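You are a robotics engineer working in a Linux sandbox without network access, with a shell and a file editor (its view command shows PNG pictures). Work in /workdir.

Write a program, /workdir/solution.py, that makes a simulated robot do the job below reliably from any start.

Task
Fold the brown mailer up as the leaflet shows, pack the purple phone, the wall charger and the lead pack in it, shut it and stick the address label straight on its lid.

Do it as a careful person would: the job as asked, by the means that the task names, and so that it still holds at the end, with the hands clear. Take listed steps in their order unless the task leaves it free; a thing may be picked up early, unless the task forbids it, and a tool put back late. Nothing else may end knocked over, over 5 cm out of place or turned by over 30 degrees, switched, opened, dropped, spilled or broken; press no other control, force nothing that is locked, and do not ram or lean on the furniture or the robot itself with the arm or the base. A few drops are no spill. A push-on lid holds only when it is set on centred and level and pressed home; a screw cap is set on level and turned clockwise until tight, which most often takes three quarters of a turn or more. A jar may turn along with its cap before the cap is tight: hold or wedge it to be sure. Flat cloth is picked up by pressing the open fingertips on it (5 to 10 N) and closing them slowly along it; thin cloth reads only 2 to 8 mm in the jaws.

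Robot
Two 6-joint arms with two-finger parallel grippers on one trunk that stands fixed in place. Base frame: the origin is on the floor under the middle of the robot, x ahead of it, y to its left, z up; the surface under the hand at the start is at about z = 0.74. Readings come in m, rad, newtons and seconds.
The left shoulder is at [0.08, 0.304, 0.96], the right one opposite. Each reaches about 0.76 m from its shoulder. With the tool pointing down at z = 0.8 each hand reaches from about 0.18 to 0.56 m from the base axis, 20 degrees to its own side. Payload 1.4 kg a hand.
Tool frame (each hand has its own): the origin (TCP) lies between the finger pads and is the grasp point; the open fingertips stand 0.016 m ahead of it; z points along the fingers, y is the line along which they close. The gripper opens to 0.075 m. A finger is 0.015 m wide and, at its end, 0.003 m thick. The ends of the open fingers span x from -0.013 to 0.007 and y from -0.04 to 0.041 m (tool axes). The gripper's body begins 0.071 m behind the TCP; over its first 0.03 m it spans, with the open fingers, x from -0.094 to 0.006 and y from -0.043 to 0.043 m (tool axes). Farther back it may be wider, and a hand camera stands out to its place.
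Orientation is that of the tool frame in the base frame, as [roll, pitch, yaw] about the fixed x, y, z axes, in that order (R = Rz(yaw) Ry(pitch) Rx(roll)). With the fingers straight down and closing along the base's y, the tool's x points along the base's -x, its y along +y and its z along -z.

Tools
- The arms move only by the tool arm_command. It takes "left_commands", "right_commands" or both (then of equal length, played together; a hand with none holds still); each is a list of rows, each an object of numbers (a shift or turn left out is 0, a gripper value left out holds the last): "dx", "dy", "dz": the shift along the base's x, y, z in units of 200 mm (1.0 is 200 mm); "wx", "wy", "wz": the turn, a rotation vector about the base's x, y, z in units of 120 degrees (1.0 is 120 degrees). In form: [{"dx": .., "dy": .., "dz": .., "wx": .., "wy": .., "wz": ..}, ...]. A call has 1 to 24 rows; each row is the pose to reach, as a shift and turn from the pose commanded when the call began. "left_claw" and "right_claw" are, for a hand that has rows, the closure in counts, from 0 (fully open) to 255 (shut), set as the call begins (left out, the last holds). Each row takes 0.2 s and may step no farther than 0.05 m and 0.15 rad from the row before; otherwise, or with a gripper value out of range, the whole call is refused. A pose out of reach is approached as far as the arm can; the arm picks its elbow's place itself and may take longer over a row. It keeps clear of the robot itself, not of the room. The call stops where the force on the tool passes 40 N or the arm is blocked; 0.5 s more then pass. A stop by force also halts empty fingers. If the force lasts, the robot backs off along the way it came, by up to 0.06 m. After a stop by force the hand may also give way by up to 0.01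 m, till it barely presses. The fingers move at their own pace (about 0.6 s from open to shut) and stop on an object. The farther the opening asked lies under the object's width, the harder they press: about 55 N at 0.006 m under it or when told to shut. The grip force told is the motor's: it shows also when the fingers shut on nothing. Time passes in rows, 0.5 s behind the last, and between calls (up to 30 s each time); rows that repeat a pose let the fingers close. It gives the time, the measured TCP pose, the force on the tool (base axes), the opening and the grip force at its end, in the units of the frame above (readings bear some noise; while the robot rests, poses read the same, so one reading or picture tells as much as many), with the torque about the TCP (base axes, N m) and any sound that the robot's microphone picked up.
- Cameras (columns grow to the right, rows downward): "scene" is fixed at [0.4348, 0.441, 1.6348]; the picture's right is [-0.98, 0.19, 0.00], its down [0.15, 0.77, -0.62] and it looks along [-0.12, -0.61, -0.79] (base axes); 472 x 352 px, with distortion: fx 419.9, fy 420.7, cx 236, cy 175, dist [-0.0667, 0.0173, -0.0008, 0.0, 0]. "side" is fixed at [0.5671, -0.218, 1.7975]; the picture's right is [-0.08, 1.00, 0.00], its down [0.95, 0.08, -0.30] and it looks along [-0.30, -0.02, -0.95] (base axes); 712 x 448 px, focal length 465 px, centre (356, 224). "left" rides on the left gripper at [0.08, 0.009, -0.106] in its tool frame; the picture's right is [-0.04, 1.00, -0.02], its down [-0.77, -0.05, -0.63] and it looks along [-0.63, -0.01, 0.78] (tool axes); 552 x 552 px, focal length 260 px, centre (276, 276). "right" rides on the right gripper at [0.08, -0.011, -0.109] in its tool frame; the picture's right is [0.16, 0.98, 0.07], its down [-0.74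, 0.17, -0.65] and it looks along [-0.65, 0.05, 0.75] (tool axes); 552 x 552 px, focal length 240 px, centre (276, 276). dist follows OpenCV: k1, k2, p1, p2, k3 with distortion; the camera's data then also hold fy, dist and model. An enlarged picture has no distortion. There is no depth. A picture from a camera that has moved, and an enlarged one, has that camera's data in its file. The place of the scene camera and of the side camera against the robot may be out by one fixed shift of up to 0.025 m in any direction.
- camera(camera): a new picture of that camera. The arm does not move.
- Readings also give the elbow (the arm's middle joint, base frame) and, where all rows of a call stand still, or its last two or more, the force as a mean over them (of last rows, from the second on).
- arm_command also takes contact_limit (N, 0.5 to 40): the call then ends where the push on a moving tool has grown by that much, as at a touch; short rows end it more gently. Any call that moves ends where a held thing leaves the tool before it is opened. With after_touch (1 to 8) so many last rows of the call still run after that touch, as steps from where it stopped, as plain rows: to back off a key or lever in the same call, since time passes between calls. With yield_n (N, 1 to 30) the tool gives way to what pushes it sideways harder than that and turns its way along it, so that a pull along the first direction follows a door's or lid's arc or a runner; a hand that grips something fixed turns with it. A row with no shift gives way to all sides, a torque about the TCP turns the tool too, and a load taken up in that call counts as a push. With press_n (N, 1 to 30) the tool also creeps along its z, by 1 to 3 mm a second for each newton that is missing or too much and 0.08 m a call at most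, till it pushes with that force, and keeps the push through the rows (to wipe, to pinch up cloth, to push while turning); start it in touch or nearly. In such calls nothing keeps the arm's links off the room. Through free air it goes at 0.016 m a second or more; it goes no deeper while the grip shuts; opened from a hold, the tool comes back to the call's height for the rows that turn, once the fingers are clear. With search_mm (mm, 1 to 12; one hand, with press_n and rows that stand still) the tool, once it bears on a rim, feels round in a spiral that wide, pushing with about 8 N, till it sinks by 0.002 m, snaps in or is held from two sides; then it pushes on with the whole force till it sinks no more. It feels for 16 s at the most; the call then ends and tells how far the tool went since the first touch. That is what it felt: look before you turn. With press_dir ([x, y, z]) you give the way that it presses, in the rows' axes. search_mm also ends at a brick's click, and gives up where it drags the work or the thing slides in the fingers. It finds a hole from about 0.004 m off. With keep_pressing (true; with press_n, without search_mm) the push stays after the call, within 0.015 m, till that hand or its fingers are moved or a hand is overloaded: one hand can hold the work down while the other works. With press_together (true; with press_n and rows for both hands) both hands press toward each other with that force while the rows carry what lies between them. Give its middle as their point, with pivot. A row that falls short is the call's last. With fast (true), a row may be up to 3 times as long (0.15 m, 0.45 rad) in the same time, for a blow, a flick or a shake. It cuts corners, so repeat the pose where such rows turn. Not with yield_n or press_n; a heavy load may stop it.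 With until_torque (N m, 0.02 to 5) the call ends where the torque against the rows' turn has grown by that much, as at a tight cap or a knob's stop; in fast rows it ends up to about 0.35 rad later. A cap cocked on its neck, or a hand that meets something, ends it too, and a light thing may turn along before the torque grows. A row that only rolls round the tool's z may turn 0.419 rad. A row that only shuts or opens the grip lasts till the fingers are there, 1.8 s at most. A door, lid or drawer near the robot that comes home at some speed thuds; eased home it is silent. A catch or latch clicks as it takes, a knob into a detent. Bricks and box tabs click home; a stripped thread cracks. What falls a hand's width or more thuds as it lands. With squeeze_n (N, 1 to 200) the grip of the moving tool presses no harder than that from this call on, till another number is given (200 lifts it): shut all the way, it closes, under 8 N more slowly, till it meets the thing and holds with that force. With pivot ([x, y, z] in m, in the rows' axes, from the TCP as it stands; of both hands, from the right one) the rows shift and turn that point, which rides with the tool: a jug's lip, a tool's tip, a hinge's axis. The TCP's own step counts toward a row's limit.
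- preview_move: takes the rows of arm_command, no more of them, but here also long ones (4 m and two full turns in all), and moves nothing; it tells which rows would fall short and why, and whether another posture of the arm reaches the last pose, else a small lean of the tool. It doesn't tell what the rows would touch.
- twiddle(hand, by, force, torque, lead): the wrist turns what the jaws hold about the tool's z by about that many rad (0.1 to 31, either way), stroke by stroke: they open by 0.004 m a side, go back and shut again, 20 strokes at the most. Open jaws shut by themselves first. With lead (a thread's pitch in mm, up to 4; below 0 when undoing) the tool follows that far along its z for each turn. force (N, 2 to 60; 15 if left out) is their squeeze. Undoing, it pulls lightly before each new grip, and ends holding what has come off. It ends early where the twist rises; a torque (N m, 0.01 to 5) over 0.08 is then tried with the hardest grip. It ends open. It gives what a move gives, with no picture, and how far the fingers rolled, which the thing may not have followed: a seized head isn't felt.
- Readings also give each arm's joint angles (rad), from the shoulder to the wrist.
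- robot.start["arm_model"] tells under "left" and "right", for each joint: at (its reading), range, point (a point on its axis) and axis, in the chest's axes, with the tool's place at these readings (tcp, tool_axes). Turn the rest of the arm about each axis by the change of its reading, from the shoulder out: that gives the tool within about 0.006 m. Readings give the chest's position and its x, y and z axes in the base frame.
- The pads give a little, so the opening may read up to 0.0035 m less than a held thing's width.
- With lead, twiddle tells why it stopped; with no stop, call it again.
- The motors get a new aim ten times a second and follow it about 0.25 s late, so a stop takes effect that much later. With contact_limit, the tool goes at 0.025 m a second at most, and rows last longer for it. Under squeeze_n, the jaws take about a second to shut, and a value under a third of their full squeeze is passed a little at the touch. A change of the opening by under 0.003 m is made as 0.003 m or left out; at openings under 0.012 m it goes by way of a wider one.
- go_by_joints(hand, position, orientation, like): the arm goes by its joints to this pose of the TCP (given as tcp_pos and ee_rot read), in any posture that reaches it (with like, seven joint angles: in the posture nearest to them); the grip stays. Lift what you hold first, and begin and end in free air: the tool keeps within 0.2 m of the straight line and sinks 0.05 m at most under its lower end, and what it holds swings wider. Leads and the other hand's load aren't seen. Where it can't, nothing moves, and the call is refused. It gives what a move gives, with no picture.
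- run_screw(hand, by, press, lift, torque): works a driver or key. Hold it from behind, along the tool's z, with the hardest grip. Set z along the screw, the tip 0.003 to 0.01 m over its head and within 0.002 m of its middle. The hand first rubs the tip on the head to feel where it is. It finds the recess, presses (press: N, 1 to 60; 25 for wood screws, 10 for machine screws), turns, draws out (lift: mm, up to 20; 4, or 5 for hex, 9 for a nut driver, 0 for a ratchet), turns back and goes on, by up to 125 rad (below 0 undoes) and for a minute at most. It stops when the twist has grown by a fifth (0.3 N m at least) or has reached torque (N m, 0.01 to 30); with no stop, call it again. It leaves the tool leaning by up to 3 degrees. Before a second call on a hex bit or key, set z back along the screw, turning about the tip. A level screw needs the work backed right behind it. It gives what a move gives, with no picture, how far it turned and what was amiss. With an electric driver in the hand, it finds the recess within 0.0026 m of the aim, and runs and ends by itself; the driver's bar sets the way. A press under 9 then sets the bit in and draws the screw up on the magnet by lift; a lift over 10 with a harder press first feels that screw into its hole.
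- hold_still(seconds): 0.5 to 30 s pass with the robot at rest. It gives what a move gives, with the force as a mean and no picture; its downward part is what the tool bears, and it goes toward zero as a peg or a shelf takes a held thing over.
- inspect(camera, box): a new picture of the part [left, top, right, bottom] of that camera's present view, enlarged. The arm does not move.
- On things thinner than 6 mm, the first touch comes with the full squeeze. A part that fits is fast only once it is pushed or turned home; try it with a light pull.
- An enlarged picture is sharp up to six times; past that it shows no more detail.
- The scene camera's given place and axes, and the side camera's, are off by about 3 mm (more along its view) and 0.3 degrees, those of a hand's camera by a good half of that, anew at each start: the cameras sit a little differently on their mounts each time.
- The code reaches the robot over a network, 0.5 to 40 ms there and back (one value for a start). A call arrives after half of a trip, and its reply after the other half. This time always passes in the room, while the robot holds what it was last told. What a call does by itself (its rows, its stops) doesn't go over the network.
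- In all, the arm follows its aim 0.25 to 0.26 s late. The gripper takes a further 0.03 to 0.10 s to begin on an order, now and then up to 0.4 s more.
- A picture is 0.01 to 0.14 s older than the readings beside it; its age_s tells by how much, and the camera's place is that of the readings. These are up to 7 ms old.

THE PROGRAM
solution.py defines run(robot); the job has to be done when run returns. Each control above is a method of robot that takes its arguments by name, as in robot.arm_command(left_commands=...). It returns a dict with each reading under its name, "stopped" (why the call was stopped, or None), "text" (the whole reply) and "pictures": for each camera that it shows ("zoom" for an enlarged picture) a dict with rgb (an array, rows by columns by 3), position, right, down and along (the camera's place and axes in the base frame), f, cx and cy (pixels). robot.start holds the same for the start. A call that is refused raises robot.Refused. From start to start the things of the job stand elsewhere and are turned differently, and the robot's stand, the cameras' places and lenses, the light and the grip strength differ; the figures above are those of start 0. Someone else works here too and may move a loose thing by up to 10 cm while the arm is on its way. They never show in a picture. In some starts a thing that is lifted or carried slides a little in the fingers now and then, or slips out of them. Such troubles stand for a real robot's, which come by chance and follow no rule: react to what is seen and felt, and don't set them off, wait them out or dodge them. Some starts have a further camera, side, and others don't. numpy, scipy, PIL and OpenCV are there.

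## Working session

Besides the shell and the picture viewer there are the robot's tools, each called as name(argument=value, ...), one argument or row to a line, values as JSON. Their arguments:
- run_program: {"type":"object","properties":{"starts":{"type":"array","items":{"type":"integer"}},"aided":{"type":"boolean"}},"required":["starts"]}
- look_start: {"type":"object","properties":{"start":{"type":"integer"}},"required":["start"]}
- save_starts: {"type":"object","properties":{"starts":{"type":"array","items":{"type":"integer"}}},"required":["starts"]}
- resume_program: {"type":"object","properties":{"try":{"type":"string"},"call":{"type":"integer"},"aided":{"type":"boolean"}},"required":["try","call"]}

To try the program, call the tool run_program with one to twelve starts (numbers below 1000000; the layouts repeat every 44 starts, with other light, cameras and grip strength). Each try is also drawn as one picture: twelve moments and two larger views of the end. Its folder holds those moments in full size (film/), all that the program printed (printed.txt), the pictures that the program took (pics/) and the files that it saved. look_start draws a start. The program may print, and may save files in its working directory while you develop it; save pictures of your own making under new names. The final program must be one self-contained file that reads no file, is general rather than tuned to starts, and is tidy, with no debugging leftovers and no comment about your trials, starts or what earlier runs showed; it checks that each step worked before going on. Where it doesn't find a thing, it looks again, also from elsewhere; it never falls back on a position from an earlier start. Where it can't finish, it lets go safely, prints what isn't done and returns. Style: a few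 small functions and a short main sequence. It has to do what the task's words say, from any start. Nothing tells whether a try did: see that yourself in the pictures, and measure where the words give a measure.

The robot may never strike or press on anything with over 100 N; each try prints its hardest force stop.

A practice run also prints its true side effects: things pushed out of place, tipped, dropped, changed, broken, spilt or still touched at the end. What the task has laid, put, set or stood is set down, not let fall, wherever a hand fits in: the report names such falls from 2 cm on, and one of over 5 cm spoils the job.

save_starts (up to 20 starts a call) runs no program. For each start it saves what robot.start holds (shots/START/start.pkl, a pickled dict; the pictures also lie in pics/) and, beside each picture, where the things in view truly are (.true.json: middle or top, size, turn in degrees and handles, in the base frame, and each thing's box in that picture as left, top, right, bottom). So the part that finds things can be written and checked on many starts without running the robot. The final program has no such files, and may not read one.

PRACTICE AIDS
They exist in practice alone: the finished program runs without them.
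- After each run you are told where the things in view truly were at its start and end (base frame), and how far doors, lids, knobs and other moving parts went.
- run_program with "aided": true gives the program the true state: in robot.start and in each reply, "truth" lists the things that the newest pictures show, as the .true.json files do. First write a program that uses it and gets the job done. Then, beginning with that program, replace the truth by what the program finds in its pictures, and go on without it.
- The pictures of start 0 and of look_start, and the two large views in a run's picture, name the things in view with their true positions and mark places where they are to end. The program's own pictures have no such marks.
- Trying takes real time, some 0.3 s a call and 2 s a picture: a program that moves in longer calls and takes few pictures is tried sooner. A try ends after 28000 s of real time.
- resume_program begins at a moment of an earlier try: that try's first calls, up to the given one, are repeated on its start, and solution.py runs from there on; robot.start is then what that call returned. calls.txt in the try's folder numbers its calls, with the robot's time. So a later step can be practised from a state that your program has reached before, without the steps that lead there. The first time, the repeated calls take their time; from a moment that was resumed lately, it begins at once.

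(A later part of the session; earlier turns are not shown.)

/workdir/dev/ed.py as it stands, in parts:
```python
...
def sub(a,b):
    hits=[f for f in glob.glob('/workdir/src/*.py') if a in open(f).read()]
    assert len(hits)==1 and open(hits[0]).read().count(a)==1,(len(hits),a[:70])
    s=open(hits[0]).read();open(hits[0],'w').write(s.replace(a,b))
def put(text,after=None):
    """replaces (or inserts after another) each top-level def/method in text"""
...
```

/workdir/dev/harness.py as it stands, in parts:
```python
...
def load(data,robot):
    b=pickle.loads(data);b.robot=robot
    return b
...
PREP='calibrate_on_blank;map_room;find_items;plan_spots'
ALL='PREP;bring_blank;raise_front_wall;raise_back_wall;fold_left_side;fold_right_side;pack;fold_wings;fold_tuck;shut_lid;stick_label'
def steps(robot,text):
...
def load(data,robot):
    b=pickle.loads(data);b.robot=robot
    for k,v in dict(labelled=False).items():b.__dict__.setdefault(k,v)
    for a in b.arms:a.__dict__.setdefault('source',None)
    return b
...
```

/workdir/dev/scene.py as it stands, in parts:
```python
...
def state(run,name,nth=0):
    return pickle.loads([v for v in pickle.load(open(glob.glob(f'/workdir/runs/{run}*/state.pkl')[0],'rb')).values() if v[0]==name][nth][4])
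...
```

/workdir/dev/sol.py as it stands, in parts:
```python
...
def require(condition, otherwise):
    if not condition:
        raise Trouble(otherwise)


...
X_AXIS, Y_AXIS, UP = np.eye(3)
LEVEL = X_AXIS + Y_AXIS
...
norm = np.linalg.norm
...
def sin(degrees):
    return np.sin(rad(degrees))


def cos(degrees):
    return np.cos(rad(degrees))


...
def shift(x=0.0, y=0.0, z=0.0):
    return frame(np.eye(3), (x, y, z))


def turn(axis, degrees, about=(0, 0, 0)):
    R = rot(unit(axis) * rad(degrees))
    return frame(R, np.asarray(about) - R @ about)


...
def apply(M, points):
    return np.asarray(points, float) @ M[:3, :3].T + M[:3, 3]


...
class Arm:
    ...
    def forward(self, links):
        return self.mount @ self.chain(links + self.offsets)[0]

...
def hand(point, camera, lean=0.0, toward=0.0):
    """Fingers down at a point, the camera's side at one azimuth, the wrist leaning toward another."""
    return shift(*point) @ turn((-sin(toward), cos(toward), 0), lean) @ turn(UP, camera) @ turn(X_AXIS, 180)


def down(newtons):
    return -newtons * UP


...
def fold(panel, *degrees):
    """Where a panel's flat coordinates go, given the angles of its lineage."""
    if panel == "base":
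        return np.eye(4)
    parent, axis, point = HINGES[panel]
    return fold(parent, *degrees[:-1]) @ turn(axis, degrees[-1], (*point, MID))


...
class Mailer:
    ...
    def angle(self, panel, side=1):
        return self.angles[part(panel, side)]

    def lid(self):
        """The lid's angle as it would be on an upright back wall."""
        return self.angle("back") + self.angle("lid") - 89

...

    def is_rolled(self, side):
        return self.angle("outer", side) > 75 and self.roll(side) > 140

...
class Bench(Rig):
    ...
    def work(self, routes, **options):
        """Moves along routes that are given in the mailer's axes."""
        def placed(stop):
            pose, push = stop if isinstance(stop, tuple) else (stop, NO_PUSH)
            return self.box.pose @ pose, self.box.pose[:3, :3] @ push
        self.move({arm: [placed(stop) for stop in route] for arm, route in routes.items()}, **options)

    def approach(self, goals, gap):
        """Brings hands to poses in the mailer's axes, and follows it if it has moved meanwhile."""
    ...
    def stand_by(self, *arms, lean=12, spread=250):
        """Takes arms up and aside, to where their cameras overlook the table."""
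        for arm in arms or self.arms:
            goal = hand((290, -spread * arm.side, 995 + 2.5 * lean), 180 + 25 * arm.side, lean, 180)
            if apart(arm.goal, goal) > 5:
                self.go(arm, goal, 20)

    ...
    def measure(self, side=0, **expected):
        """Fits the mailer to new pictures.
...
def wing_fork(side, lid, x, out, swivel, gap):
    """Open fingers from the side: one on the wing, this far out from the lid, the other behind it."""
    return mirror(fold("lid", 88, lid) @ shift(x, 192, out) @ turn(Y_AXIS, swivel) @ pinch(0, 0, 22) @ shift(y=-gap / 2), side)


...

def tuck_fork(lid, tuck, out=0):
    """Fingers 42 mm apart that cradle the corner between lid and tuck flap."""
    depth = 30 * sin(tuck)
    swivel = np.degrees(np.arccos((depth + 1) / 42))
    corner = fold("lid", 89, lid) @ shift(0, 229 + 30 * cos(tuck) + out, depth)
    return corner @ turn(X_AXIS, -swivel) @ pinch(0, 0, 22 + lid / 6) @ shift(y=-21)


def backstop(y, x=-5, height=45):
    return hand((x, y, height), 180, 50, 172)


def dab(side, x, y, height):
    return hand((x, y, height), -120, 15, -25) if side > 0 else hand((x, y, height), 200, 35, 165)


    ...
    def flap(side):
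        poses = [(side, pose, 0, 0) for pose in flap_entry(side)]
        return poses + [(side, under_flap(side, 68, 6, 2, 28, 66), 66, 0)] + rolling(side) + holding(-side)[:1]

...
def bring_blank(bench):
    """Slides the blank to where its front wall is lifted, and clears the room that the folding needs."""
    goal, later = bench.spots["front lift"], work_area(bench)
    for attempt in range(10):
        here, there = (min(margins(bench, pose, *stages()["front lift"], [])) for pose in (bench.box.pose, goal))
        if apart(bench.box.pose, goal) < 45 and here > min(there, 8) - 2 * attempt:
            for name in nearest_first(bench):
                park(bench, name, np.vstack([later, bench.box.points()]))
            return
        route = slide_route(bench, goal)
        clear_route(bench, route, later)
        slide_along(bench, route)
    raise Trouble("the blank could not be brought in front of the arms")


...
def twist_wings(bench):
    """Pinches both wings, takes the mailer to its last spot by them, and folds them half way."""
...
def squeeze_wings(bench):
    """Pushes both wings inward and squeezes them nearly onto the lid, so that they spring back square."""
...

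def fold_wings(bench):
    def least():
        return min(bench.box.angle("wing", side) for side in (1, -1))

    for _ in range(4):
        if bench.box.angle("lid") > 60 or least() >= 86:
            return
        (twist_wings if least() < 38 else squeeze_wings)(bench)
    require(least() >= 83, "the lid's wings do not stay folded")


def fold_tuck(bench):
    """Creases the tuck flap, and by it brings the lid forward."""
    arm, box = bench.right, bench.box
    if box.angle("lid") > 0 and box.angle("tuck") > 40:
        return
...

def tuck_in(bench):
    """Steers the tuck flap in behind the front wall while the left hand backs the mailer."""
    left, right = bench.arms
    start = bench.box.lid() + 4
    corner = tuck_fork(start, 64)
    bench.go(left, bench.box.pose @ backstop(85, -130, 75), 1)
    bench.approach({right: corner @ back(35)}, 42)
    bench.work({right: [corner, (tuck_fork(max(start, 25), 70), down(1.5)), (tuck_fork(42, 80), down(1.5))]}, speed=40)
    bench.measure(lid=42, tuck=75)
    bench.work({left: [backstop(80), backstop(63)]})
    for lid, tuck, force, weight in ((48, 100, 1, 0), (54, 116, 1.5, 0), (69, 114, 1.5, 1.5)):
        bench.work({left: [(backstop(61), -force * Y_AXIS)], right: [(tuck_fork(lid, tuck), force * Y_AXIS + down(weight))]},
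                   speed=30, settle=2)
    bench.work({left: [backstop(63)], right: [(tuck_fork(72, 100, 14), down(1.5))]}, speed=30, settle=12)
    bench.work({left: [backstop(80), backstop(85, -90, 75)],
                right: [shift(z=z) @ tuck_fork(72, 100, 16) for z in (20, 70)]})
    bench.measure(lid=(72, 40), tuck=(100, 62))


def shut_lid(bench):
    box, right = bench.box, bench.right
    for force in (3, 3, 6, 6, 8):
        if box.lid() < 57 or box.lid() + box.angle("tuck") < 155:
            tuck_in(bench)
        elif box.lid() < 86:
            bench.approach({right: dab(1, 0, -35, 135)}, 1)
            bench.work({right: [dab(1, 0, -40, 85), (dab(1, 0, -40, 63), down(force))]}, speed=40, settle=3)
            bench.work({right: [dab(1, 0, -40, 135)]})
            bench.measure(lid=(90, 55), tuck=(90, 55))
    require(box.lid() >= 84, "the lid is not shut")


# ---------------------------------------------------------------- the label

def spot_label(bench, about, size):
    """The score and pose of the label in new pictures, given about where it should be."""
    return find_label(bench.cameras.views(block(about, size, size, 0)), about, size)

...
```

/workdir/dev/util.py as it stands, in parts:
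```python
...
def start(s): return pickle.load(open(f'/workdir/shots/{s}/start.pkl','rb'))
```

```bash
cd /workdir && ./last 427 625 755 | grep -E 'LOOK|twist|close' | cut -c1-130; ./last 427 651 662;  echo; ./last 427 494 501; echo; ./last 406 59 150 | grep -vE ' go ' | cut -c1-150| head -70; grep 'moved wall' runs/120_start406/log.txt
```

```text
#632 twist_wing5 LOOK72 [390 7 -89] : e-1 1 1 q0.78 ~
#633 twist_wing6 |l g55/0 f-1 -1 1 p-116 59 128|r g56/0 f0 0 0 p113 62 130
#634 close_gent3 |l g30/0 f1 0 0 p-117 57 127|r g30/0 f0 0 -1 p113 61 129
#635 close_gent3 [386 7 -88] |l g20/0 f-1 0 0 p-116 63 126|r g20/0 f1 0 0 p114 64 129
#636 close_gent3 rw=3 |l g13/0 f0 0 0 p-116 63 126|r g14/0 f-1 0 0 p115 63 128
#637 close_gent3 [384 10 -89] rw=11 lw=16 |l g6/0 f-1 0 0 p-112 63 128|r g5/2 f1 0 1 p116 66 128
#638 close_gent4 [387 10 -88] rw=22 lw=22 |l g1/60 f1 1 -1 p-111 62 130|r g1/60 f0 1 -1 p115 59 130
#639 twist_wing9 [387 -0 -85] L=-21 rw=89 lw=88 |l g1/60 f0 0 -1 p-84 53 135|r g1/60 f0 1 0 p83 51 136
#640 twist_wing10 [390 2 -85] rw=51 lw=50 |l g1/60 f0 0 0 p-103 56 134|r g1/60 f0 0 0 p105 54 134
#641 twist_wing11 |l g1/60 f0 0 0 p-103 57 134|r g1/60 f1 0 0 p105 55 134
#642 twist_wing11 [392 3 -86] L=-13 rw=48 lw=47 |l g30/0 f0 0 0 p-103 53 136|r g30/0 f-1 0 -1 p106 55 136
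#643 twist_wing11 |l g30/0 f-1 -1 1 p-125 34 160|r g30/0 f0 -1 1 p129 37 160
#647 twist_wing12 LOOK73 [392 3 -86] : e-2 1 -0 q0.77 ~
#653 squeeze_wi2 LOOK74 [392 3 -86] : e-1 0 -0 q0.79 ~
#665 squeeze_wi11 LOOK75 [388 28 -84] : e-1 1 1 q0.83 ~ri90
#672 squeeze_wi2 LOOK76 [388 28 -84] : e-1 1 1 q0.80 ~
#684 squeeze_wi11 LOOK77 [385 52 -79] : e-1 0 1 q0.83 ~ri90
#691 squeeze_wi2 LOOK78 [385 52 -79] : e-2 1 1 q0.80 ~
#703 squeeze_wi11 LOOK79 [379 66 -77] : e-2 1 0 q0.82 ~ri90
#715 take_stock6 LOOK80 [379 66 -77] : e-1 1 0 q0.73 ~rt90 ri90
#725 squeeze_wi2 LOOK82 [379 66 -77] : e-2 1 0 q0.79 ~
#737 squeeze_wi11 LOOK83 [372 78 -76] : e-1 1 1 q0.80 ~ri90
#744 squeeze_wi2 LOOK84 [372 78 -76] : e-2 1 1 q0.79 ~
#653 squeeze_wi2 LOOK74 [392 3 -86] : e-1 0 -0 q0.79 ~
#654 squeeze_wi3 |l g56/0 f0 2 -2 p-170 66 138|r g56/0 f0 1 -1 p168 67 139
#655 squeeze_wi7 [393 3 -87] rw=102 lw=103 |l g56/0 f2 2 -1 p-108 50 141|r g56/0 f-2 -1 0 p106 56 142
#656 squeeze_wi7 L=-19 rw=108 lw=108 |l g56/0 f1 0 0 p-77 64 138|r g56/0 f-1 0 0 p74 67 138
#657 squeeze_wi7 [391 9 -86] L=-14 rw=115 lw=133 |l g34/0 f0 0 1 p-60 61 139|r g34/0 f0 0 1 p71 62 139
#658 squeeze_wi7 [390 13 -85] rw=121 lw=153 |l g24/1 f0 0 1 p-47 65 138|r g26/0 f-1 0 0 p71 66 138
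#659 squeeze_wi7 [388 28 -84] rw=97 lw=168 |l g13/0 f0 0 0 p-26 71 137|r g13/0 f-1 0 0 p83 68 137
#660 squeeze_wi9 L=-17 rw=85 lw=142 |l g46/0 f0 0 0 p-32 68 135|r g45/0 f-1 0 0 p91 65 135
#661 squeeze_wi10 L=-14 rw=67 lw=70 |l g75/0 f0 0 0 p-105 62 136|r g75/0 f-1 0 -1 p160 51 137

#495 lift_side_14 LOOK55 [409 23 -80] rt=66 : e-1 1 1 rt-11 ri+12 q0.78 ~
#496 roll_in4 rt=104 |r g50/1 f1 1 -2 p69 -4 42
#497 roll_in4 ri=32 |r g50/0 f0 0 0 p72 -3 25
#498 roll_in4 ri=42 |r g35/0 f1 0 0 p74 -2 23
#499 roll_in4 ri=55 |r g25/0 f0 2 -2 p81 -1 22
 ! stopped in row 2 (left hand): the force on the tool passed its limit at 40 N (the readings are from after the stop); the commanded
#500 roll_in4 [411 24 -79] rt=77 ri=102 |r g9/4 f0 0 0 p87 -2 23
TROUBLE in fold_right_side 500 Trouble: stopped in row 2 (left hand): the force on the tool passed its limit at 40 N (the readings are from after the stop)
#501 let_go4 rt=85 ri=94 |l g1/60 f0 0 0 p-55 -58 47

#62 LABEL4 0.87 e1 -3 1
== #58 map_room t98 [317 80 -48] 
#66 ITEM6 phone 0.59 e1 -2 2
#66 ITEM7 lead 0.80 e-3 -3 -0
#66 ITEM8 charg 0.73 e-9 0 -2
== #58 find_items t98 [317 80 -48] 
== #58 plan_spots t98 [317 80 -48] 
#73 slide_alon20 LOOK9 [317 80 -48] : e1 -0 1 q0.86 ~
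#74 slide_alon22 |l g0/40 f0 0 -6 p-67 145 -2|r g0/41 f0 1 -7 p126 -35 -1
#75 slide_alon23 [324 64 -60] |l g0/40 f5 1 -9 p-47 150 -3|r g0/41 f0 -3 -6 p124 -41 -1
#76 slide_alon25 [326 63 -61] |l g0/40 f4 2 -9 p-47 150 -3|r g0/40 f0 -1 -5 p123 -41 -1
#77 slide_alon26 |l g0/40 f0 -1 1 p-47 152 31|r g0/41 f0 0 1 p124 -42 33
#81 slide_alon28 LOOK10 [326 63 -61] : e0 1 0 q0.90 ~
#88 slide_alon20 LOOK11 [326 63 -61] : e0 0 0 q0.91 ~
#89 slide_alon22 |l g0/40 f0 1 -6 p-193 23 -2|r g0/41 f0 1 -7 p127 23 -1
#90 slide_alon23 [324 58 -63] |l g0/40 f0 2 -5 p-179 58 -1|r g0/41 f1 -2 -5 p127 21 -1
#91 slide_alon25 [323 58 -63] |l g0/39 f0 0 -3 p-189 56 -3|r g0/41 f1 -1 -6 p127 24 -1
#92 slide_alon26 [323 57 -63] |l g0/40 f0 0 0 p-189 58 32|r g0/41 f0 0 0 p127 22 34
#96 slide_alon28 LOOK12 [323 57 -63] : e1 1 1 q0.91 ~
#103 slide_alon20 LOOK13 [323 57 -63] : e1 1 1 q0.90 ~
#104 slide_alon22 |l g0/41 f0 0 -5 p-193 24 -2|r g0/41 f0 1 -7 p127 25 -1
#105 slide_alon23 [326 59 -64] |l g0/40 f0 2 -6 p-181 54 -1|r g0/41 f1 -2 -5 p127 21 -1
#106 slide_alon25 |l g0/40 f-1 0 -6 p-183 52 -2|r g0/40 f0 -1 -6 p127 23 -1
#107 slide_alon26 |l g0/40 f0 0 1 p-182 53 32|r g0/41 f0 0 -1 p126 22 34
#111 slide_alon28 LOOK14 [326 59 -64] : e0 1 0 q0.91 ~
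#117 ITEM15 charg 0.90 e-8 -2 1
 ! reach: row 11 (row 11: the arm would meet the robot's body; short by 0.009 m and 0.0 rad)
#119 rake18 |l g0/40 f0 0 0 p-330 17 8
TROUBLE in raise_front_wall 119 Trouble: left hand out of reach, approached as far as the arm can: row 11 (row 11: the arm would meet the robot's body
#120 let_go4 |l g0/40 f0 0 0 p-330 16 7
#121 let_go4 |l g30/0 f0 0 0 p-330 16 8
#122 let_go4 |l g30/0 f0 -1 1 p-328 22 58
#123 let_go4 |r g20/0 f0 0 0 p395 -233 260
#124 let_go4 |r g34/0 f0 0 0 p395 -233 260
#125 let_go4 |r g34/0 f0 0 0 p395 -233 261
#137 take_stock6 LOOK17 [326 59 -64] : e1 1 0 q0.91 ~
#141 ITEM19 phone 0.59 e1 -2 2
#141 ITEM20 lead 0.81 e-3 -3 -0
#141 ITEM21 charg 0.66 e-10 -4 -3
#148 slide_alon20 LOOK22 [326 59 -64] : e1 1 0 q0.89 ~
#149 slide_alon22 |l g0/41 f0 1 -7 p-66 194 -3|r g0/41 f0 0 -6 p127 -33 -1
#150 slide_alon23 [326 60 -66] |l g0/41 f5 4 -11 p-66 194 -3|r g0/40 f-1 -2 -7 p127 -33 -1
#121 moved wall charger 169 343 742
```

```bash
cd /workdir && cat > dev/slips.py <<'E'
import re,glob,sys
from sol import *
rows=[]
for f in sorted(sum([glob.glob(f'/workdir/runs/{r}_*/log.txt') for r in sys.argv[1:]],[])):
    B=None;prev=None
    for l in open(f):
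        m=re.search(r'\[(-?\d+) (-?\d+) (-?\d+)',l)
        if m and l[0] in '#=':B=shift(int(m[1]),int(m[2]))@turn(UP,int(m[3]))
        if re.search(r'slide_alon2[23] ',l) and 'LOOK' not in l:
            P=np.array(re.findall(r' p(-?\d+) (-?\d+) (-?\d+)',l),float)*LEVEL
            if 'alon22' in l:prev=B,P
            elif len(P)==2:
                for i in (0,1):
                    a,b=apply(prev[0],prev[1][i]),apply(B,P[i]);sh=np.array((60,300-600*i,0))
                    lean=[np.interp(norm(p-sh),(380,630,690,740),(0,50,50,60)) for p in(a,b)]
                    rows.append((np.mean(lean),i,norm(b-a),norm(P[i]-prev[1][i]),int(re.search(r'start(\d+)',f)[1])))
R=np.array(rows)
for lo,hi in((0,.5),(.5,6),(6,15),(15,30),(30,61)):
    for i in (0,1):
        r=R[(R[:,0]>=lo)&(R[:,0]<hi)&(R[:,1]==i)]
        print(lo,hi,'lr'[i],len(r),'travel %.0f slip %.0f  frac>12: %.2f'%(r[:,2].mean(),r[:,3].mean(),(r[:,3]>12).mean()) if len(r) else '')
print({int(s):'%d:%.0f'%((R[:,4]==s).sum()/2,R[R[:,4]==s,3].mean()) for s in set(R[:,4])})
E
./py dev/slips.py 107 118 120; for d in runs/120_* runs/118_*; do echo ${d##*t} $(grep -E 'lift_front15 LOOK|lift_front1[234] |crease_fro.*LOOK' $d/log.txt | grep -oE 'LOOK|F=-?[0-9]+' | tr '\n' ' ' | sed 's/LOOK/;/g; s/F=//g'); done
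```

```text
0 0.5 l 42 travel 29 slip 10  frac>12: 0.24
0 0.5 r 26 travel 22 slip 6  frac>12: 0.19
0.5 6 l 18 travel 47 slip 13  frac>12: 0.22
0.5 6 r 27 travel 75 slip 15  frac>12: 0.44
6 15 l 16 travel 45 slip 9  frac>12: 0.25
6 15 r 31 travel 76 slip 19  frac>12: 0.39
15 30 l 13 travel 203 slip 33  frac>12: 0.92
15 30 r 6 travel 217 slip 28  frac>12: 1.00
30 61 l 1 travel 219 slip 36  frac>12: 1.00
30 61 r 0 
{399: '2:18', 401: '14:3', 404: '1:3', 406: '4:13', 408: '3:21', 414: '5:12', 421: '11:19', 427: '4:17', 310: '3:42', 315: '2:4', 317: '3:10', 318: '3:6', 326: '9:8', 333: '7:26', 338: '3:4', 348: '1:17', 226: '1:7', 354: '4:33', 229: '2:9', 361: '2:8', 234: '1:10', 364: '3:30', 372: '1:14', 375: '1:11'}
229 8 ; 51 24 ; 70 37 ; ; ; ;
234 ; 45 21 ; 65 33 ; ; ; ;
399 8 ; 23 ; 69 36 ; ; ; ;
401 6 ; 47 22 ; 71 37 ; ; ; ;
404 4 ; 47 20 ; 64 32 ; ; ; ;
406 7 ; 51 24 ; 70 37 ; ; ; ;
408 ; 46 21 ; 66 35 ; ; ; ;
414 14 ; 57 29 ; ; ; ;
421 46 22 ; 68 36 ; ; ; ;
427 ; 47 22 ; 70 36 ; ; ; ;
226 7 ; 51 24 ; 70 36 ; ; ;
315 7 ; 51 24 ; 71 38 ; ; ; ;
348 44 20 ; 64 32 30 ; ; ; ;
354 7 ; 51 25 ; 69 36 ; ; ; ;
361 4 ; 48 23 ; 65 34 ; ; ; ;
364 7 ; 52 25 ; 70 37 ; ; ; ;
372 7 ; 51 25 ; 70 37 ; ; ; ;
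375 ; 47 20 ; 62 32 ; ; ; ;
```

```bash
cd /workdir && ./py - <<'E'
from ed import *
sub('''def tuck_fork(lid, tuck, out=0):
    """Fingers 42 mm apart that cradle the corner between lid and tuck flap."""
    depth = 30 * sin(tuck)
    swivel = np.degrees(np.arccos((depth + 1) / 42))
    corner = fold("lid", 89, lid) @ shift(0, 229 + 30 * cos(tuck) + out, depth)
''','''def tuck_hook(lid, off):
    """Shut fingers under the tuck flap of a lid that leans forward."""
    return hand(apply(fold("tuck", 89, lid, 55), (45, 262, off)), -140, 42 + lid / 5, -50)


def tuck_fork(lid, tuck, along=30):
    """Fingers 42 mm apart that cradle the corner between lid and tuck flap, one of them this far along the flap."""
    depth = along * sin(tuck)
    swivel = np.degrees(np.arccos((depth + 1) / 42))
    corner = fold("lid", 89, lid) @ shift(0, 229 + along * cos(tuck), depth)
''')
sub('''    bench.work({left: [backstop(63)], right: [(tuck_fork(72, 100, 14), down(1.5))]}, speed=30, settle=12)
    bench.work({left: [backstop(80), backstop(85, -90, 75)],
                right: [shift(z=z) @ tuck_fork(72, 100, 16) for z in (20, 70)]})
    bench.measure(lid=(72, 40), tuck=(100, 62))
''','''    lowered = tuck_fork(81, 102, 9)
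    bench.work({left: [backstop(63)], right: [(tuck_fork(75, 107, 20), down(2)), (lowered, down(2.5))]}, speed=30, settle=8)
    bench.work({left: [backstop(80), backstop(85, -90, 75)], right: [shift(0, -9, z) @ lowered for z in (10, 75)]}, gap=64)
    bench.measure(lid=(80, 45), tuck=(95, 62))
''')
put('''def open_lid(bench):
    """Bends the lid back again: only while it resists does the tuck flap give to the fingers."""
    arm, start = bench.right, bench.box.lid()
    bench.stand_by(bench.left)
    bench.approach({arm: shift(40, -45, 20) @ tuck_hook(start, 30)}, 1)
    bench.work({arm: [tuck_hook(start, 30)] + [tuck_hook(lid, 6) for lid in np.linspace(start, -30, 5)]}, speed=50, settle=10)
    bench.work({arm: [tuck_hook(0, 10), shift(40, -45, 20) @ tuck_hook(15, 20)]})
    bench.measure(lid=(5, start), tuck=50)
''','fold_tuck')
sub('''            tuck_in(bench)
        elif''','''            if box.lid() > 28:
                open_lid(bench)
            fold_tuck(bench)
            tuck_in(bench)
        elif''')
put('''def squeeze_wings(bench, first):
    """Pushes both wings inward and squeezes them nearly onto the lid, so that they spring back square.

    The hand on the first side squeezes first, and then keeps the mailer from sliding away from the other.
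    """
    def step(arms, gap, force, *stops, settle=2):
        bench.work({arm: [(wing_fork(arm.side, *stop, gap), -arm.side * force * X_AXIS) for stop in stops] for arm in arms},
                   speed=45, settle=settle, gap=gap)

    bench.approach({arm: wing_fork(arm.side, -17, 165, 60, -55, 56) for arm in bench.arms}, 56)
    step(bench.arms, 56, 0, (-17, 145, 22, -76))
    step(bench.arms, 56, 1.3, (-17, 120, 22, -76), (-15, 100, 30, -76), (-14, 82, 37, -70), (-14, 80, 37, -35), (-12, 78, 37, -8))
    for arm in bench.arms[::-first]:
        step([arm], 44, 1.4, (-12, 70, 36, -7), settle=0)
        step([arm], 36, 1.4, (-12, 62, 32, -6), settle=0)
        step([arm], 27, 1, (-12, 56, 25, -5), settle=0)
        step([arm], 19, 0, (-12, 53, 19, -5))
    step(bench.arms, 13, 0, (-12, 52, 14, -5), settle=12)
    step(bench.arms, 45, 0, (-12, 60, 32, -5))
    step(bench.arms, 75, 0, (-12, 72, 60, -5), (-12, 125, 58, -10))
    bench.measure(wing=87)
''')
put('''def fold_wings(bench):
    def least():
        return min(bench.box.angle("wing", side) for side in (1, -1))

    for first in (-1, 1, -1, 1):
        if bench.box.lid() > 60 or least() >= (78 if bench.box.angle("tuck") > 40 else 86):
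            return
        if bench.box.lid() > 5:
            open_lid(bench)
        if least() < 38:
            twist_wings(bench)
        else:
            squeeze_wings(bench, first)
    require(least() >= 83, "the lid's wings do not stay folded")
''')
sub('''here > min(there, 8) - 2 * attempt:
''','''here > min(there - 2, 8) - 2 * attempt:
            bench.spots["front lift"] = bench.box.pose
''')
E
./do "fold_wings;fold_tuck;shut_lid"; grep '^== ' runs/120_start427/log.txt | tail -6; cat dev/ed.py; tail -30 dev/harness.py
```

```text
== #624 place_for_packing t919 [390 7 -89] 
== #752 fold_wings t1105 [367 78 -76] 
== #774 fold_tuck t1135 [379 81 -76] 
== #807 shut_lid t1180 [369 78 -72] 
== #857 stick_label t1251 [369 78 -72] 
== #857 JOBS t1251 [369 78 -72] 
import glob
def sub(a,b):
    hits=[f for f in glob.glob('/workdir/src/*.py') if a in open(f).read()]
    assert len(hits)==1 and open(hits[0]).read().count(a)==1,(len(hits),a[:70])
    s=open(hits[0]).read();open(hits[0],'w').write(s.replace(a,b))
def put(text,after=None):
    """replaces (or inserts after another) each top-level def/method in text"""
    import re
    text=text.strip('\n')+'\n';ind=re.match(' *',text).group()
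    for t in re.split(r'\n+(?=%sdef )'%ind,text):
        name=re.match(r' *def (\w+)',t).group(1);t=t.rstrip('\n')+'\n'
        for n in(name,after):
            pat=re.compile(r'^%sdef %s\(.*\n(?:\n*%s .*\n)+'%(ind,n,ind),re.M)
            hits=[f for f in glob.glob('/workdir/src/*.py') if pat.search(open(f).read())]
            if hits:break
        assert len(hits)==1,(name,hits)
        s=open(hits[0]).read();assert len(pat.findall(s))==1,name
        open(hits[0],'w').write(pat.sub(lambda m:t if n==name else m.group()+('\n' if ind else '\n\n')+t,s));after=name
def drop(*names):
    import re
    for n in names:
        pat=re.compile(r'^( *)def %s\(.*\n(?:\n*\1 .*\n)+\n*'%n,re.M)
        f,=[f for f in glob.glob('/workdir/src/*.py') if pat.search(open(f).read())];s=open(f).read();open(f,'w').write(pat.sub('',s,1))
    G.bench=b;return f(b)
def EXP(b,name):
    exec(open(f'/workdir/dev/{name}.py').read(),{**globals(),**vars(sol),'bench':b,'G':G})
sol.EXP=EXP
def wall(side):
    a=tangles();o,t,i=(a[part(p,side)] for p in('outer','top','inner'));P=apply(fold('inner',o,t,i),(219.4,0,MID))
    return f"o{o:.1f} t{t:.1f} i{i:.1f} tab {P[0]:.1f} {P[2]:.1f} fe{a[part('front_ear',side)]:.1f} be{a[part('back_ear',side)]:.1f}"
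_views_of=views_of
def views_of(run,look):
    # older runs saved a bare tint
    look=dict(look,views=[(p,P,t if isinstance(t,tuple) else(t,None),b) for p,P,t,b in look['views']]);V=_views_of(run,look)
    for v in V:
        if v.mat is None:m=v.shows('mat')>.5;z=chroma_of(v.tones[m]);z=z[abs(z)>.25];v.mat=np.median(z.real)+1j*np.median(z.imag) if len(z)>99 else None
    return V
_load2=load
def load(data,robot):
    b=_load2(data,robot);C=b.cameras
    if not hasattr(C,'palettes'):C.palettes={n:(t,None) for n,t in C.tints.items()}
    return b
_begin=begin
def begin(robot):
    # /workdir/dev/force = "run statename": borrow that state for a resume in mid-step
    f='/workdir/dev/force'
    if not os.path.exists(f) or robot.start['t']==0:return _begin(robot)
    run,name=open(f).read().split(None,1);sys.stdout=open('log.txt','w',buffering=1);now=robot.start;robot=Robot(robot)
    _,G.calls,G.W,tr,data=[v for v in pickle.load(open(f'/workdir/runs/{run}/state.pkl','rb')).values() if v[0]==name.strip()][-1]
    G.moved=G.calls;G.truth={**tr,**G.truth};b=load(data,robot);old=[a.q for a in b.arms];b.take(now)
    for a,q in zip(b.arms,old):
        if np.abs(a.q-q).max()>.05:a.wanted=a.aim=a.q;a.push=NO_PUSH;b.restate(a,a.tcp)
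    return b
```

resume_program(
  try="120_start427",
  call=624,
  aided=true,
)

```text
start 427: the program ran to its end; ended at 1075 s after 112 calls; force stops 1, the hardest at 40 N; side effects: none; picture: runs/121_start427/film.png
truly, at the start (base frame, m): brown mailer middle [0.271, -0.042, 0.736], turned -93.0 degrees; purple phone middle [0.556, 0.194, 0.742], turned 32.0 degrees; brown mailer inside top [0.275, -0.042, 0.737], turned -93.0 degrees; wall charger middle [0.422, 0.211, 0.743], turned -121.0 degrees; lead pack middle [0.537, 0.104, 0.743], turned 144.0 degrees; address label middle [0.359, -0.382, 0.81], turned -125.0 degrees; brown mailer right outer wall middle [0.265, -0.164, 0.736], turned to -0.0 degrees (shut 90.0, open 0.0); brown mailer right back ear middle [0.351, -0.159, 0.736], turned to 0.0 degrees (shut 90.0, open 0.0); brown mailer right wall top middle [0.263, -0.197, 0.736], turned to 0.0 degrees (shut 90.0, open 0.0); brown mailer right inner wall middle [0.262, -0.23, 0.736], turned to 0.0 degrees (shut 90.0, open 0.0); brown mailer right front ear middle [0.18, -0.151, 0.736], turned to -0.0 degrees (shut 90.0, open 0.0); brown mailer back wall middle [0.358, -0.046, 0.736], turned to -0.0 degrees (shut 90.0, open 0.0); brown mailer right lid wing middle [0.44, -0.157, 0.736], turned to 0.0 degrees (shut 90.0, open 0.0); brown mailer front wall middle [0.185, -0.038, 0.736], turned to 0.0 degrees (shut 90.0, open 0.0); brown mailer lid middle [0.444, -0.051, 0.736], turned to -0.0 degrees (shut 90.0, open 0.0); brown mailer left back ear middle [0.362, 0.067, 0.736], turned to 0.0 degrees (shut 90.0, open 0.0)
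truly, at the end (base frame, m): brown mailer middle [0.386, -0.002, 0.736], turned -80.0 degrees; purple phone middle [0.379, -0.006, 0.744], turned -173.0 degrees; brown mailer inside top [0.39, -0.001, 0.737], turned -80.0 degrees; wall charger middle [0.378, 0.003, 0.776], turned 98.0 degrees; lead pack middle [0.378, -0.006, 0.76], turned 97.0 degrees; address label middle [0.359, -0.382, 0.81], turned -125.0 degrees; brown mailer lid middle [0.386, -0.002, 0.802], turned to 85.1 degrees (shut 90.0, open 0.0); brown mailer left back ear middle [0.401, 0.091, 0.765], turned to 89.5 degrees (shut 90.0, open 0.0); brown mailer left wall top middle [0.37, 0.086, 0.798], turned to 88.7 degrees (shut 90.0, open 0.0); brown mailer back wall middle [0.44, 0.008, 0.767], turned to 91.0 degrees (shut 90.0, open 0.0); brown mailer tuck flap middle [0.332, -0.011, 0.777], turned to 94.2 degrees (shut 90.0, open 0.0); brown mailer left lid wing middle [0.369, 0.076, 0.779], turned to 96.8 degrees (shut 90.0, open 0.0); brown mailer left outer wall middle [0.37, 0.088, 0.767], turned to 89.6 degrees (shut 90.0, open 0.0); brown mailer left inner wall middle [0.371, 0.083, 0.768], turned to 90.6 degrees (shut 90.0, open 0.0); brown mailer right wall top middle [0.401, -0.089, 0.798], turned to 87.4 degrees (shut 90.0, open 0.0); brown mailer front wall middle [0.33, -0.011, 0.767], turned to 89.5 degrees (shut 90.0, open 0.0)
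truly, parts that move: brown mailer right outer wall turns from 90 (shut) to 0 (open) degrees: -0 at the start, -0 to 90.4 on the way, 89.6 at the end; brown mailer right back ear turns from 90 (shut) to 0 (open) degrees: 0 at the start, -4.5 to 153.3 on the way, 89.5 at the end; brown mailer right wall top turns from 90 (shut) to 0 (open) degrees: 0 at the start, 0 to 104 on the way, 87.4 at the end; brown mailer right inner wall turns from 90 (shut) to 0 (open) degrees: 0 at the start, 0 to 101.6 on the way, 92.7 at the end; brown mailer right front ear turns from 90 (shut) to 0 (open) degrees: -0 at the start, -14.9 to 153.6 on the way, 89.5 at the end; brown mailer back wall turns from 90 (shut) to 0 (open) degrees: -0 at the start, -2.6 to 147.6 on the way, 91 at the end; brown mailer right lid wing turns from 90 (shut) to 0 (open) degrees: 0 at the start, -1 to 167 on the way, 98.2 at the end; brown mailer front wall turns from 90 (shut) to 0 (open) degrees: 0 at the start, 0 to 148.1 on the way, 89.5 at the end
```

```bash
cd /workdir && ./last 427 648 900 | grep -vE 'close_g|fold_tuck1?[0-9] \|' | cut -c1-140 | head -60
```

```text
#652 squeeze_wi9 LOOK2 [393 3 -86] : e-2 0 0 q0.80 ~
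#653 step1969 |l g56/0 f0 2 -2 p-171 66 138|r g56/0 f0 0 0 p170 71 141
#654 step1969 L=-18 rw=102 lw=102 |l g56/0 f1 0 0 p-80 65 138|r g56/0 f-1 0 0 p80 65 138
#655 step1969 rw=112 |r g44/0 f0 0 1 p71 59 136
#656 step1969 [395 6 -85] L=-13 rw=122 lw=110 |r g36/1 f0 0 0 p67 59 140
#657 step1969 [394 11 -88] rw=132 |r g27/0 f-1 0 1 p63 65 139
#658 step1969 [394 15 -90] rw=145 lw=113 |r g17/0 f-1 0 0 p64 69 138
#659 step1969 [393 11 -89] rw=149 lw=120 |l g44/0 f0 0 0 p-67 58 139
#660 step1969 [392 6 -87] rw=152 lw=132 |l g36/0 f0 0 1 p-60 60 140
#661 step1969 [391 3 -85] lw=144 |l g27/0 f0 1 0 p-55 65 139
#662 step1969 [389 2 -84] lw=156 |l g19/1 f0 1 0 p-54 69 138
#663 step1969 [388 3 -85] rw=165 lw=164 |l g13/0 f0 0 0 p-52 71 137|r g12/2 f0 0 0 p56 72 137
#664 step1969 L=-17 rw=128 lw=131 |l g45/0 f1 0 0 p-62 71 134|r g45/0 f-1 0 0 p64 71 136
#665 step1969 rw=95 lw=74 |l g75/0 f1 0 0 p-131 60 136|r g75/0 f-1 0 0 p132 56 139
#669 squeeze_wi20 LOOK3 [388 3 -85] : e-1 1 -0 q0.82 ~
#675 squeeze_wi9 LOOK4 [388 3 -85] : e-1 1 -0 q0.82 ~
#676 step1969 |l g56/0 f0 2 -1 p-171 66 138|r g56/0 f0 1 -1 p170 67 138
#677 step1969 rw=107 lw=105 |l g56/0 f1 0 0 p-80 65 139|r g56/0 f0 0 0 p77 65 139
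#678 step1969 lw=117 |l g44/0 f-1 0 1 p-70 60 139
#679 step1969 [388 3 -86] L=-14 lw=129 |l g36/0 f-1 0 1 p-62 59 140
#680 step1969 [387 2 -85] lw=142 |l g27/0 f-1 0 1 p-57 64 139
#681 step1969 [387 -0 -84] rw=110 lw=156 |l g17/0 f-1 0 0 p-56 69 138
#682 step1969 rw=120 |r g44/0 f1 0 1 p66 59 138
#683 step1969 [387 1 -85] rw=132 |r g36/0 f0 0 1 p58 61 142
#684 step1969 [385 3 -86] rw=146 |r g27/0 f0 1 0 p54 66 139
#685 step1969 [384 4 -87] rw=157 |r g19/0 f0 1 0 p52 70 139
#686 step1969 [384 2 -86] rw=167 lw=166 |l g12/1 f0 0 0 p-55 71 138|r g13/0 f0 1 0 p50 72 138
#687 step1969 L=-16 rw=130 lw=131 |l g44/0 f0 0 0 p-64 70 135|r g45/0 f-1 1 0 p60 69 136
#688 step1969 rw=98 lw=97 |l g74/0 f0 0 1 p-134 56 137|r g75/0 f0 0 0 p127 60 138
#692 squeeze_wi20 LOOK5 [384 2 -86] : e-1 2 0 q0.83 ~
== #688 fold_wings t1014 [384 2 -86] 
#698 fold_tuck7 LOOK6 [384 2 -86] : e-1 2 0 q0.84 ~
#705 fold_tuck10 [395 2 -86] L=-27 T=101 |r g1/53 f1 -2 -2 p33 71 167
#706 fold_tuck11 [394 3 -86] L=26 T=46 |r g1/53 f1 -1 -2 p35 -31 169
#707 fold_tuck12 [393 2 -86] L=9 T=54 |r g1/54 f1 -3 1 p35 2 185
#714 fold_tuck14 LOOK7 [393 2 -86] : e-2 0 0 q0.79 ~
== #710 fold_tuck t1041 [393 2 -86] 
#721 tuck_in6 LOOK8 [393 2 -86] : e-1 1 -0 q0.79 ~
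#722 tuck_in7 L=46 T=72 |r g42/0 f0 1 -1 p0 -29 126
#726 tuck_in8 LOOK9 [393 2 -86] : e-1 1 -0 q0.79 ~
#727 tuck_in9 [392 2 -86] T=77 |l g0/44 f-1 0 1 p-5 63 43
#728 tuck_in11 T=98 |l g0/44 f-1 -1 1 p-6 61 42|r g42/1 f-1 2 -1 p-1 -23 117
#729 tuck_in11 L=50 T=114 |l g0/44 f-1 -2 1 p-6 61 42|r g42/1 f0 2 -1 p-4 -20 108
#730 tuck_in11 L=67 |l g0/44 f-1 -2 1 p-6 61 41|r g42/1 f1 2 -1 p-4 -30 83
#731 tuck_in14 [394 3 -86] L=84 T=95 |l g0/44 f1 0 -1 p-4 61 46|r g42/0 f-1 1 -3 p0 -40 71
#732 tuck_in15 [375 -1 -80] |l g64/0 f1 0 -1 p-84 111 70|r g64/0 f0 0 0 p-6 -24 149
#736 tuck_in16 LOOK10 [375 -1 -80] : e-1 2 0 q0.89 ~
== #732 shut_lid t1074 [375 -1 -80] 
```

```bash
cd /workdir && ./py - <<'E'
from ed import *
sub('''    bench.work({left: [backstop(80), backstop(85, -90, 75)], right: [shift(0, -9, z) @ lowered for z in (10, 75)]}, gap=64)
''','''    bench.work({left: [backstop(80), backstop(85, -90, 75)]}, settle=0)
    bench.work({right: [shift(0, -9, z) @ lowered for z in (10, 75)]}, gap=64)
''')
sub('''(-12, 72, 60, -5), (-12, 125, 58, -10))''','''(-12, 68, 68, -5), (-12, 125, 68, -10))''')
put('''def shut_lid(bench):
    box, right = bench.box, bench.right
    for force in (3, 5, 7):
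        if not box.is_tucked():
            if box.lid() > 28:
                open_lid(bench)
            fold_wings(bench)
            fold_tuck(bench)
            tuck_in(bench)
        if box.is_tucked():
            bench.approach({right: dab(1, 0, -35, 135)}, 1)
            bench.work({right: [dab(1, 0, -40, 85), (dab(1, 0, -40, 63), down(force))]}, speed=40, settle=3)
            bench.work({right: [dab(1, 0, -40, 135)]})
            bench.measure(lid=(90, 55), tuck=(90, 55))
            if box.lid() >= 86:
                return
    require(box.lid() >= 84, "the lid is not shut")
''')
put('''    def is_tucked(self):
        return self.lid() > 57 and self.lid() + self.angle("tuck") > 155
''','is_rolled')
sub('if bench.box.lid() > 60 or least()','if bench.box.is_tucked() or least()')
E
sed -i 's/^    f=\[f for f in traceback.extract_stack() if f.filename.endswith(.sol.py.) and f.lineno>STEP0\]/    f=[f for f in traceback.extract_stack() if f.filename.endswith("sol.py") and f.lineno>STEP0 and hasattr(sol,f.name)]/' dev/harness.py
echo "120_start421 trouble" > dev/force; grep -c . dev/force; ./py - <<'E'
import pickle
S=pickle.load(open('/workdir/runs/120_start421/state.pkl','rb'));print([(v[0][:7],v[1]) for v in S.values()][-20:])
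E
cat > dev/x1.py <<'E'
bench.box.pose=shift(380,29,bench.table)@turn(UP,-83)
bench.measure(lid=41,tuck=59)
shut_lid(bench)
E
./do "EXP 'x1'"
```

```text
1
[('raise_f', 428), ('raise_b', 478), ('fold_le', 581), ('fold_ri', 658), ('place_f', 667), ('place_f', 729), ('fold_wi', 785), ('fold_tu', 807), ('trouble', 913), ('fold_tu', 925), ('trouble', 1034), ('fold_tu', 1046), ('trouble', 1155), ('fold_tu', 1167), ('trouble', 1276), ('fold_tu', 1288), ('trouble', 1397), ('fold_tu', 1409), ('trouble', 1518), ('JOBS', 1530)]
```

resume_program(
  try="120_start421",
  call=850,
  aided=true,
)

```text
start 421: the program ran to its end; ended at 1303 s after 21 calls; force stops 2, the hardest at 40 N; side effects: none; picture: runs/122_start421/film.png
truly, at the start (base frame, m): brown mailer middle [0.416, 0.07, 0.741], turned 99.0 degrees; purple phone middle [0.259, 0.31, 0.748], turned 102.0 degrees; brown mailer inside top [0.412, 0.069, 0.742], turned 99.0 degrees; wall charger middle [0.274, 0.222, 0.748], turned -39.0 degrees; lead pack middle [0.522, 0.292, 0.748], turned 155.0 degrees; address label middle [0.4, -0.265, 0.815], turned -104.0 degrees; brown mailer right inner wall middle [0.387, 0.256, 0.741], turned to 0.0 degrees (shut 90.0, open 0.0); brown mailer right wall top middle [0.392, 0.223, 0.741], turned to 0.0 degrees (shut 90.0, open 0.0); brown mailer left lid wing middle [0.261, -0.062, 0.741], turned to 0.0 degrees (shut 90.0, open 0.0); brown mailer right outer wall middle [0.397, 0.19, 0.741], turned to -0.0 degrees (shut 90.0, open 0.0); brown mailer right back ear middle [0.314, 0.168, 0.741], turned to 0.0 degrees (shut 90.0, open 0.0); brown mailer lid middle [0.246, 0.043, 0.741], turned to -0.0 degrees (shut 90.0, open 0.0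); brown mailer left back ear middle [0.35, -0.055, 0.741], turned to 0.0 degrees (shut 90.0, open 0.0); brown mailer back wall middle [0.33, 0.056, 0.741], turned to -0.0 degrees (shut 90.0, open 0.0); brown mailer tuck flap middle [0.164, 0.03, 0.741], turned to -0.0 degrees (shut 90.0, open 0.0); brown mailer right front ear middle [0.483, 0.195, 0.741], turned to -0.0 degrees (shut 90.0, open 0.0)
truly, at the end (base frame, m): brown mailer middle [0.401, 0.046, 0.741], turned -64.0 degrees; purple phone middle [0.39, 0.031, 0.75], turned 26.0 degrees; brown mailer inside top [0.404, 0.047, 0.742], turned -64.0 degrees; wall charger middle [0.386, 0.047, 0.781], turned 116.0 degrees; lead pack middle [0.389, 0.038, 0.765], turned -63.0 degrees; address label middle [0.4, -0.265, 0.815], turned -104.0 degrees; brown mailer left lid wing middle [0.386, 0.128, 0.853], turned to 96.2 degrees (shut 90.0, open 0.0); brown mailer left back ear middle [0.391, 0.139, 0.771], turned to 89.5 degrees (shut 90.0, open 0.0); brown mailer left wall top middle [0.362, 0.126, 0.803], turned to 87.9 degrees (shut 90.0, open 0.0); brown mailer left outer wall middle [0.361, 0.128, 0.772], turned to 89.6 degrees (shut 90.0, open 0.0); brown mailer left inner wall middle [0.364, 0.123, 0.773], turned to 91.4 degrees (shut 90.0, open 0.0); brown mailer left front ear middle [0.334, 0.112, 0.771], turned to 89.5 degrees (shut 90.0, open 0.0); brown mailer tuck flap middle [0.41, 0.05, 0.925], turned to 46.5 degrees (shut 90.0, open 0.0); brown mailer lid middle [0.442, 0.065, 0.857], turned to 12.9 degrees (shut 90.0, open 0.0); brown mailer back wall middle [0.452, 0.07, 0.772], turned to 89.1 degrees (shut 90.0, open 0.0); brown mailer right lid wing middle [0.456, -0.017, 0.853], turned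 to 95.3 degrees (shut 90.0, open 0.0)
truly, parts that move: brown mailer right inner wall turns from 90 (shut) to 0 (open) degrees: 0 at the start, 0 to 104.4 on the way, 92.8 at the end; brown mailer right wall top turns from 90 (shut) to 0 (open) degrees: 0 at the start, -0.1 to 104 on the way, 87.2 at the end; brown mailer left lid wing turns from 90 (shut) to 0 (open) degrees: 0 at the start, -14.1 to 167.8 on the way, 96.2 at the end; brown mailer right outer wall turns from 90 (shut) to 0 (open) degrees: -0 at the start, -0.8 to 90.4 on the way, 89.6 at the end; brown mailer right back ear turns from 90 (shut) to 0 (open) degrees: 0 at the start, -3.8 to 151.6 on the way, 89.5 at the end; brown mailer lid turns from 90 (shut) to 0 (open) degrees: -0 at the start, -30 to 86.6 on the way, 12.9 at the end; brown mailer left back ear turns from 90 (shut) to 0 (open) degrees: 0 at the start, -26.1 to 145.7 on the way, 89.5 at the end; brown mailer back wall turns from 90 (shut) to 0 (open) degrees: -0 at the start, -0.8 to 147.2 on the way, 89.1 at the end
```

```bash
cd /workdir && rm dev/force; ./last 421 0 2900 | grep -vE 'close_g' | cut -c1-140 | head -50
```

```text
#1524 LOOK0 [380 30 -83] F=91 B=91 L=49 T=59 rfe=90 lfe=90 rbe=90 lbe=90 rw=95 lw=96 ro=90 lo=90 rt=87 lt=88 ri=92 li=92 : e1 -0 1 rw+7 q0.8
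#1525 open_lid3 go [380 30 -83] |l g20/0 f0 0 -1 p-229 -63 281
#1531 open_lid4 LOOK1 [380 30 -83] : e1 -0 0 rw+7 q0.75 ~
#1533 open_lid5 [406 46 -64] L=-4 T=43 |r g0/41 f0 0 0 p75 45 186
#1534 open_lid6 L=13 T=46 |r g0/41 f-1 0 -1 p70 -105 182
#1538 open_lid7 LOOK2 [406 46 -64] : e-0 0 -0 q0.75 ~
TROUBLE 1539 the right hand is 100 mm short of its goal
```

```bash
cd /workdir; ls dev/force 2>&1; ./show open_lid fold_wings fold_tuck tuck_in shut_lid place_for_packing rake room_at
```

```text
ls: cannot access 'dev/force': No such file or directory
def open_lid(bench):
    """Bends the lid back again: only while it resists does the tuck flap give to the fingers."""
    arm, start = bench.right, bench.box.lid()
    bench.stand_by(bench.left)
    bench.approach({arm: shift(40, -45, 20) @ tuck_hook(start, 30)}, 1)
    bench.work({arm: [tuck_hook(start, 30)] + [tuck_hook(lid, 6) for lid in np.linspace(start, -30, 5)]}, speed=50, settle=10)
    bench.work({arm: [tuck_hook(0, 10), shift(40, -45, 20) @ tuck_hook(15, 20)]})
    bench.measure(lid=(5, start), tuck=50)

def fold_wings(bench):
    def least():
        return min(bench.box.angle("wing", side) for side in (1, -1))

    for first in (-1, 1, -1, 1):
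        if bench.box.is_tucked() or least() >= (78 if bench.box.angle("tuck") > 40 else 86):
            return
        if bench.box.lid() > 5:
            open_lid(bench)
        if least() < 38:
            twist_wings(bench)
        else:
            squeeze_wings(bench, first)
    require(least() >= 83, "the lid's wings do not stay folded")

def fold_tuck(bench):
    """Creases the tuck flap, and by it brings the lid forward."""
    arm, box = bench.right, bench.box
    if box.angle("lid") > 0 and box.angle("tuck") > 40:
        return
    bent = tuck_hold(box.lid(), max(box.angle("tuck"), 8 - box.lid()))
    flap = turned_like(bent, tuck_hold(box.lid(), box.angle("tuck")))
    bench.approach({bench.left: backstop(85, -150, 75), arm: flap @ back(50)}, 55)
    bench.work({arm: [flap, bent]}, speed=50)
    close_gently(bench, arm)
    bench.work({arm: [(tuck_hold(-24, 65), down(3)), (tuck_hold(-30, 105), down(3))]}, settle=10)
    bench.work({arm: [(tuck_hold(*stop), down(3)) for stop in ((-15, 80), (5, 58), (25, 50))]}, settle=10)
    bench.work({arm: [tuck_hold(10, 55)]})
    bench.release(arm, retreat=45)
    bench.measure(lid=10, tuck=55)
    require(box.angle("lid") > 0 and box.angle("tuck") > 40, "the tuck flap is not folded")

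def tuck_in(bench):
    """Steers the tuck flap in behind the front wall while the left hand backs the mailer."""
    left, right = bench.arms
    start = bench.box.lid() + 4
    corner = tuck_fork(start, 64)
    bench.go(left, bench.box.pose @ backstop(85, -130, 75), 1)
    bench.approach({right: corner @ back(35)}, 42)
    bench.work({right: [corner, (tuck_fork(max(start, 25), 70), down(1.5)), (tuck_fork(42, 80), down(1.5))]}, speed=40)
    bench.measure(lid=42, tuck=75)
    bench.work({left: [backstop(80), backstop(63)]})
    for lid, tuck, force, weight in ((48, 100, 1, 0), (54, 116, 1.5, 0), (69, 114, 1.5, 1.5)):
        bench.work({left: [(backstop(61), -force * Y_AXIS)], right: [(tuck_fork(lid, tuck), force * Y_AXIS + down(weight))]},
                   speed=30, settle=2)
    lowered = tuck_fork(81, 102, 9)
    bench.work({left: [backstop(63)], right: [(tuck_fork(75, 107, 20), down(2)), (lowered, down(2.5))]}, speed=30, settle=8)
    bench.work({left: [backstop(80), backstop(85, -90, 75)]}, settle=0)
    bench.work({right: [shift(0, -9, z) @ lowered for z in (10, 75)]}, gap=64)
    bench.measure(lid=(80, 45), tuck=(95, 62))

def shut_lid(bench):
    box, right = bench.box, bench.right
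    for force in (3, 5, 7):
        if not box.is_tucked():
            if box.lid() > 28:
                open_lid(bench)
            fold_wings(bench)
            fold_tuck(bench)
            tuck_in(bench)
        if box.is_tucked():
            bench.approach({right: dab(1, 0, -35, 135)}, 1)
            bench.work({right: [dab(1, 0, -40, 85), (dab(1, 0, -40, 63), down(force))]}, speed=40, settle=3)
            bench.work({right: [dab(1, 0, -40, 135)]})
            bench.measure(lid=(90, 55), tuck=(90, 55))
            if box.lid() >= 86:
                return
    require(box.lid() >= 84, "the lid is not shut")

def place_for_packing(bench):
    if bench.holder or apart(bench.box.pose, bench.spots["packing"]) > 40:
        hold(bench, -1, "packing")
        bench.release(bench.left)

def rake(bench, name):
    """Pulls a thing that is too far to take toward an arm, with the fingertips hooked over its far edge."""
    def stroke(arm, veer, beyond):
        pose = bench.items[name]
        way = rot(rad(veer) * UP) @ unit((arm.points[0] - pose[:3, 3]) * LEVEL)
        edge = 0.5 / np.max(np.abs(way @ pose[:3, :2]) / ITEMS[name][1:3])
        hook = fingertip(arm, pose[:3, 3] - (edge + beyond) * way + (10 - beyond / 2) * UP)
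        return hook, shift(*(100 + beyond) * way) @ hook

    def merit(way):
        return min(6, *(bench.ease(way[0], pose, 0, 3, others) for pose in stroke(*way))) - abs(way[1]) / 10 + way[2]

    others = cKDTree(np.vstack([bench.standing(), *bench.item_points(but=name)]))
    arm, *way = max(product(bench.arms, (0, 20, -20, 40, -40), (16, 12, 8)), key=merit)
    bench.stand_by(bench.arm(-arm.side), **ASIDE)
    bench.go(arm, HOVER @ stroke(arm, *way)[0], 0)
    if has_stayed(bench, name):
        start, end = stroke(arm, *way)
        bench.move({arm: [shift(z=6) @ start, (start, down(2.5)), (end, down(2.5)), end, HOVER @ end]}, speed=40)
        bench.items[name] = shift(*offset(start, end)[:3]) @ bench.items[name]
        has_stayed(bench, name)

def room_at(bench, arm, pose, things):
    return min(bench.ease(arm, rise @ pose, 75, 0, things, 32) for rise in (HOVER, np.eye(4)))
```

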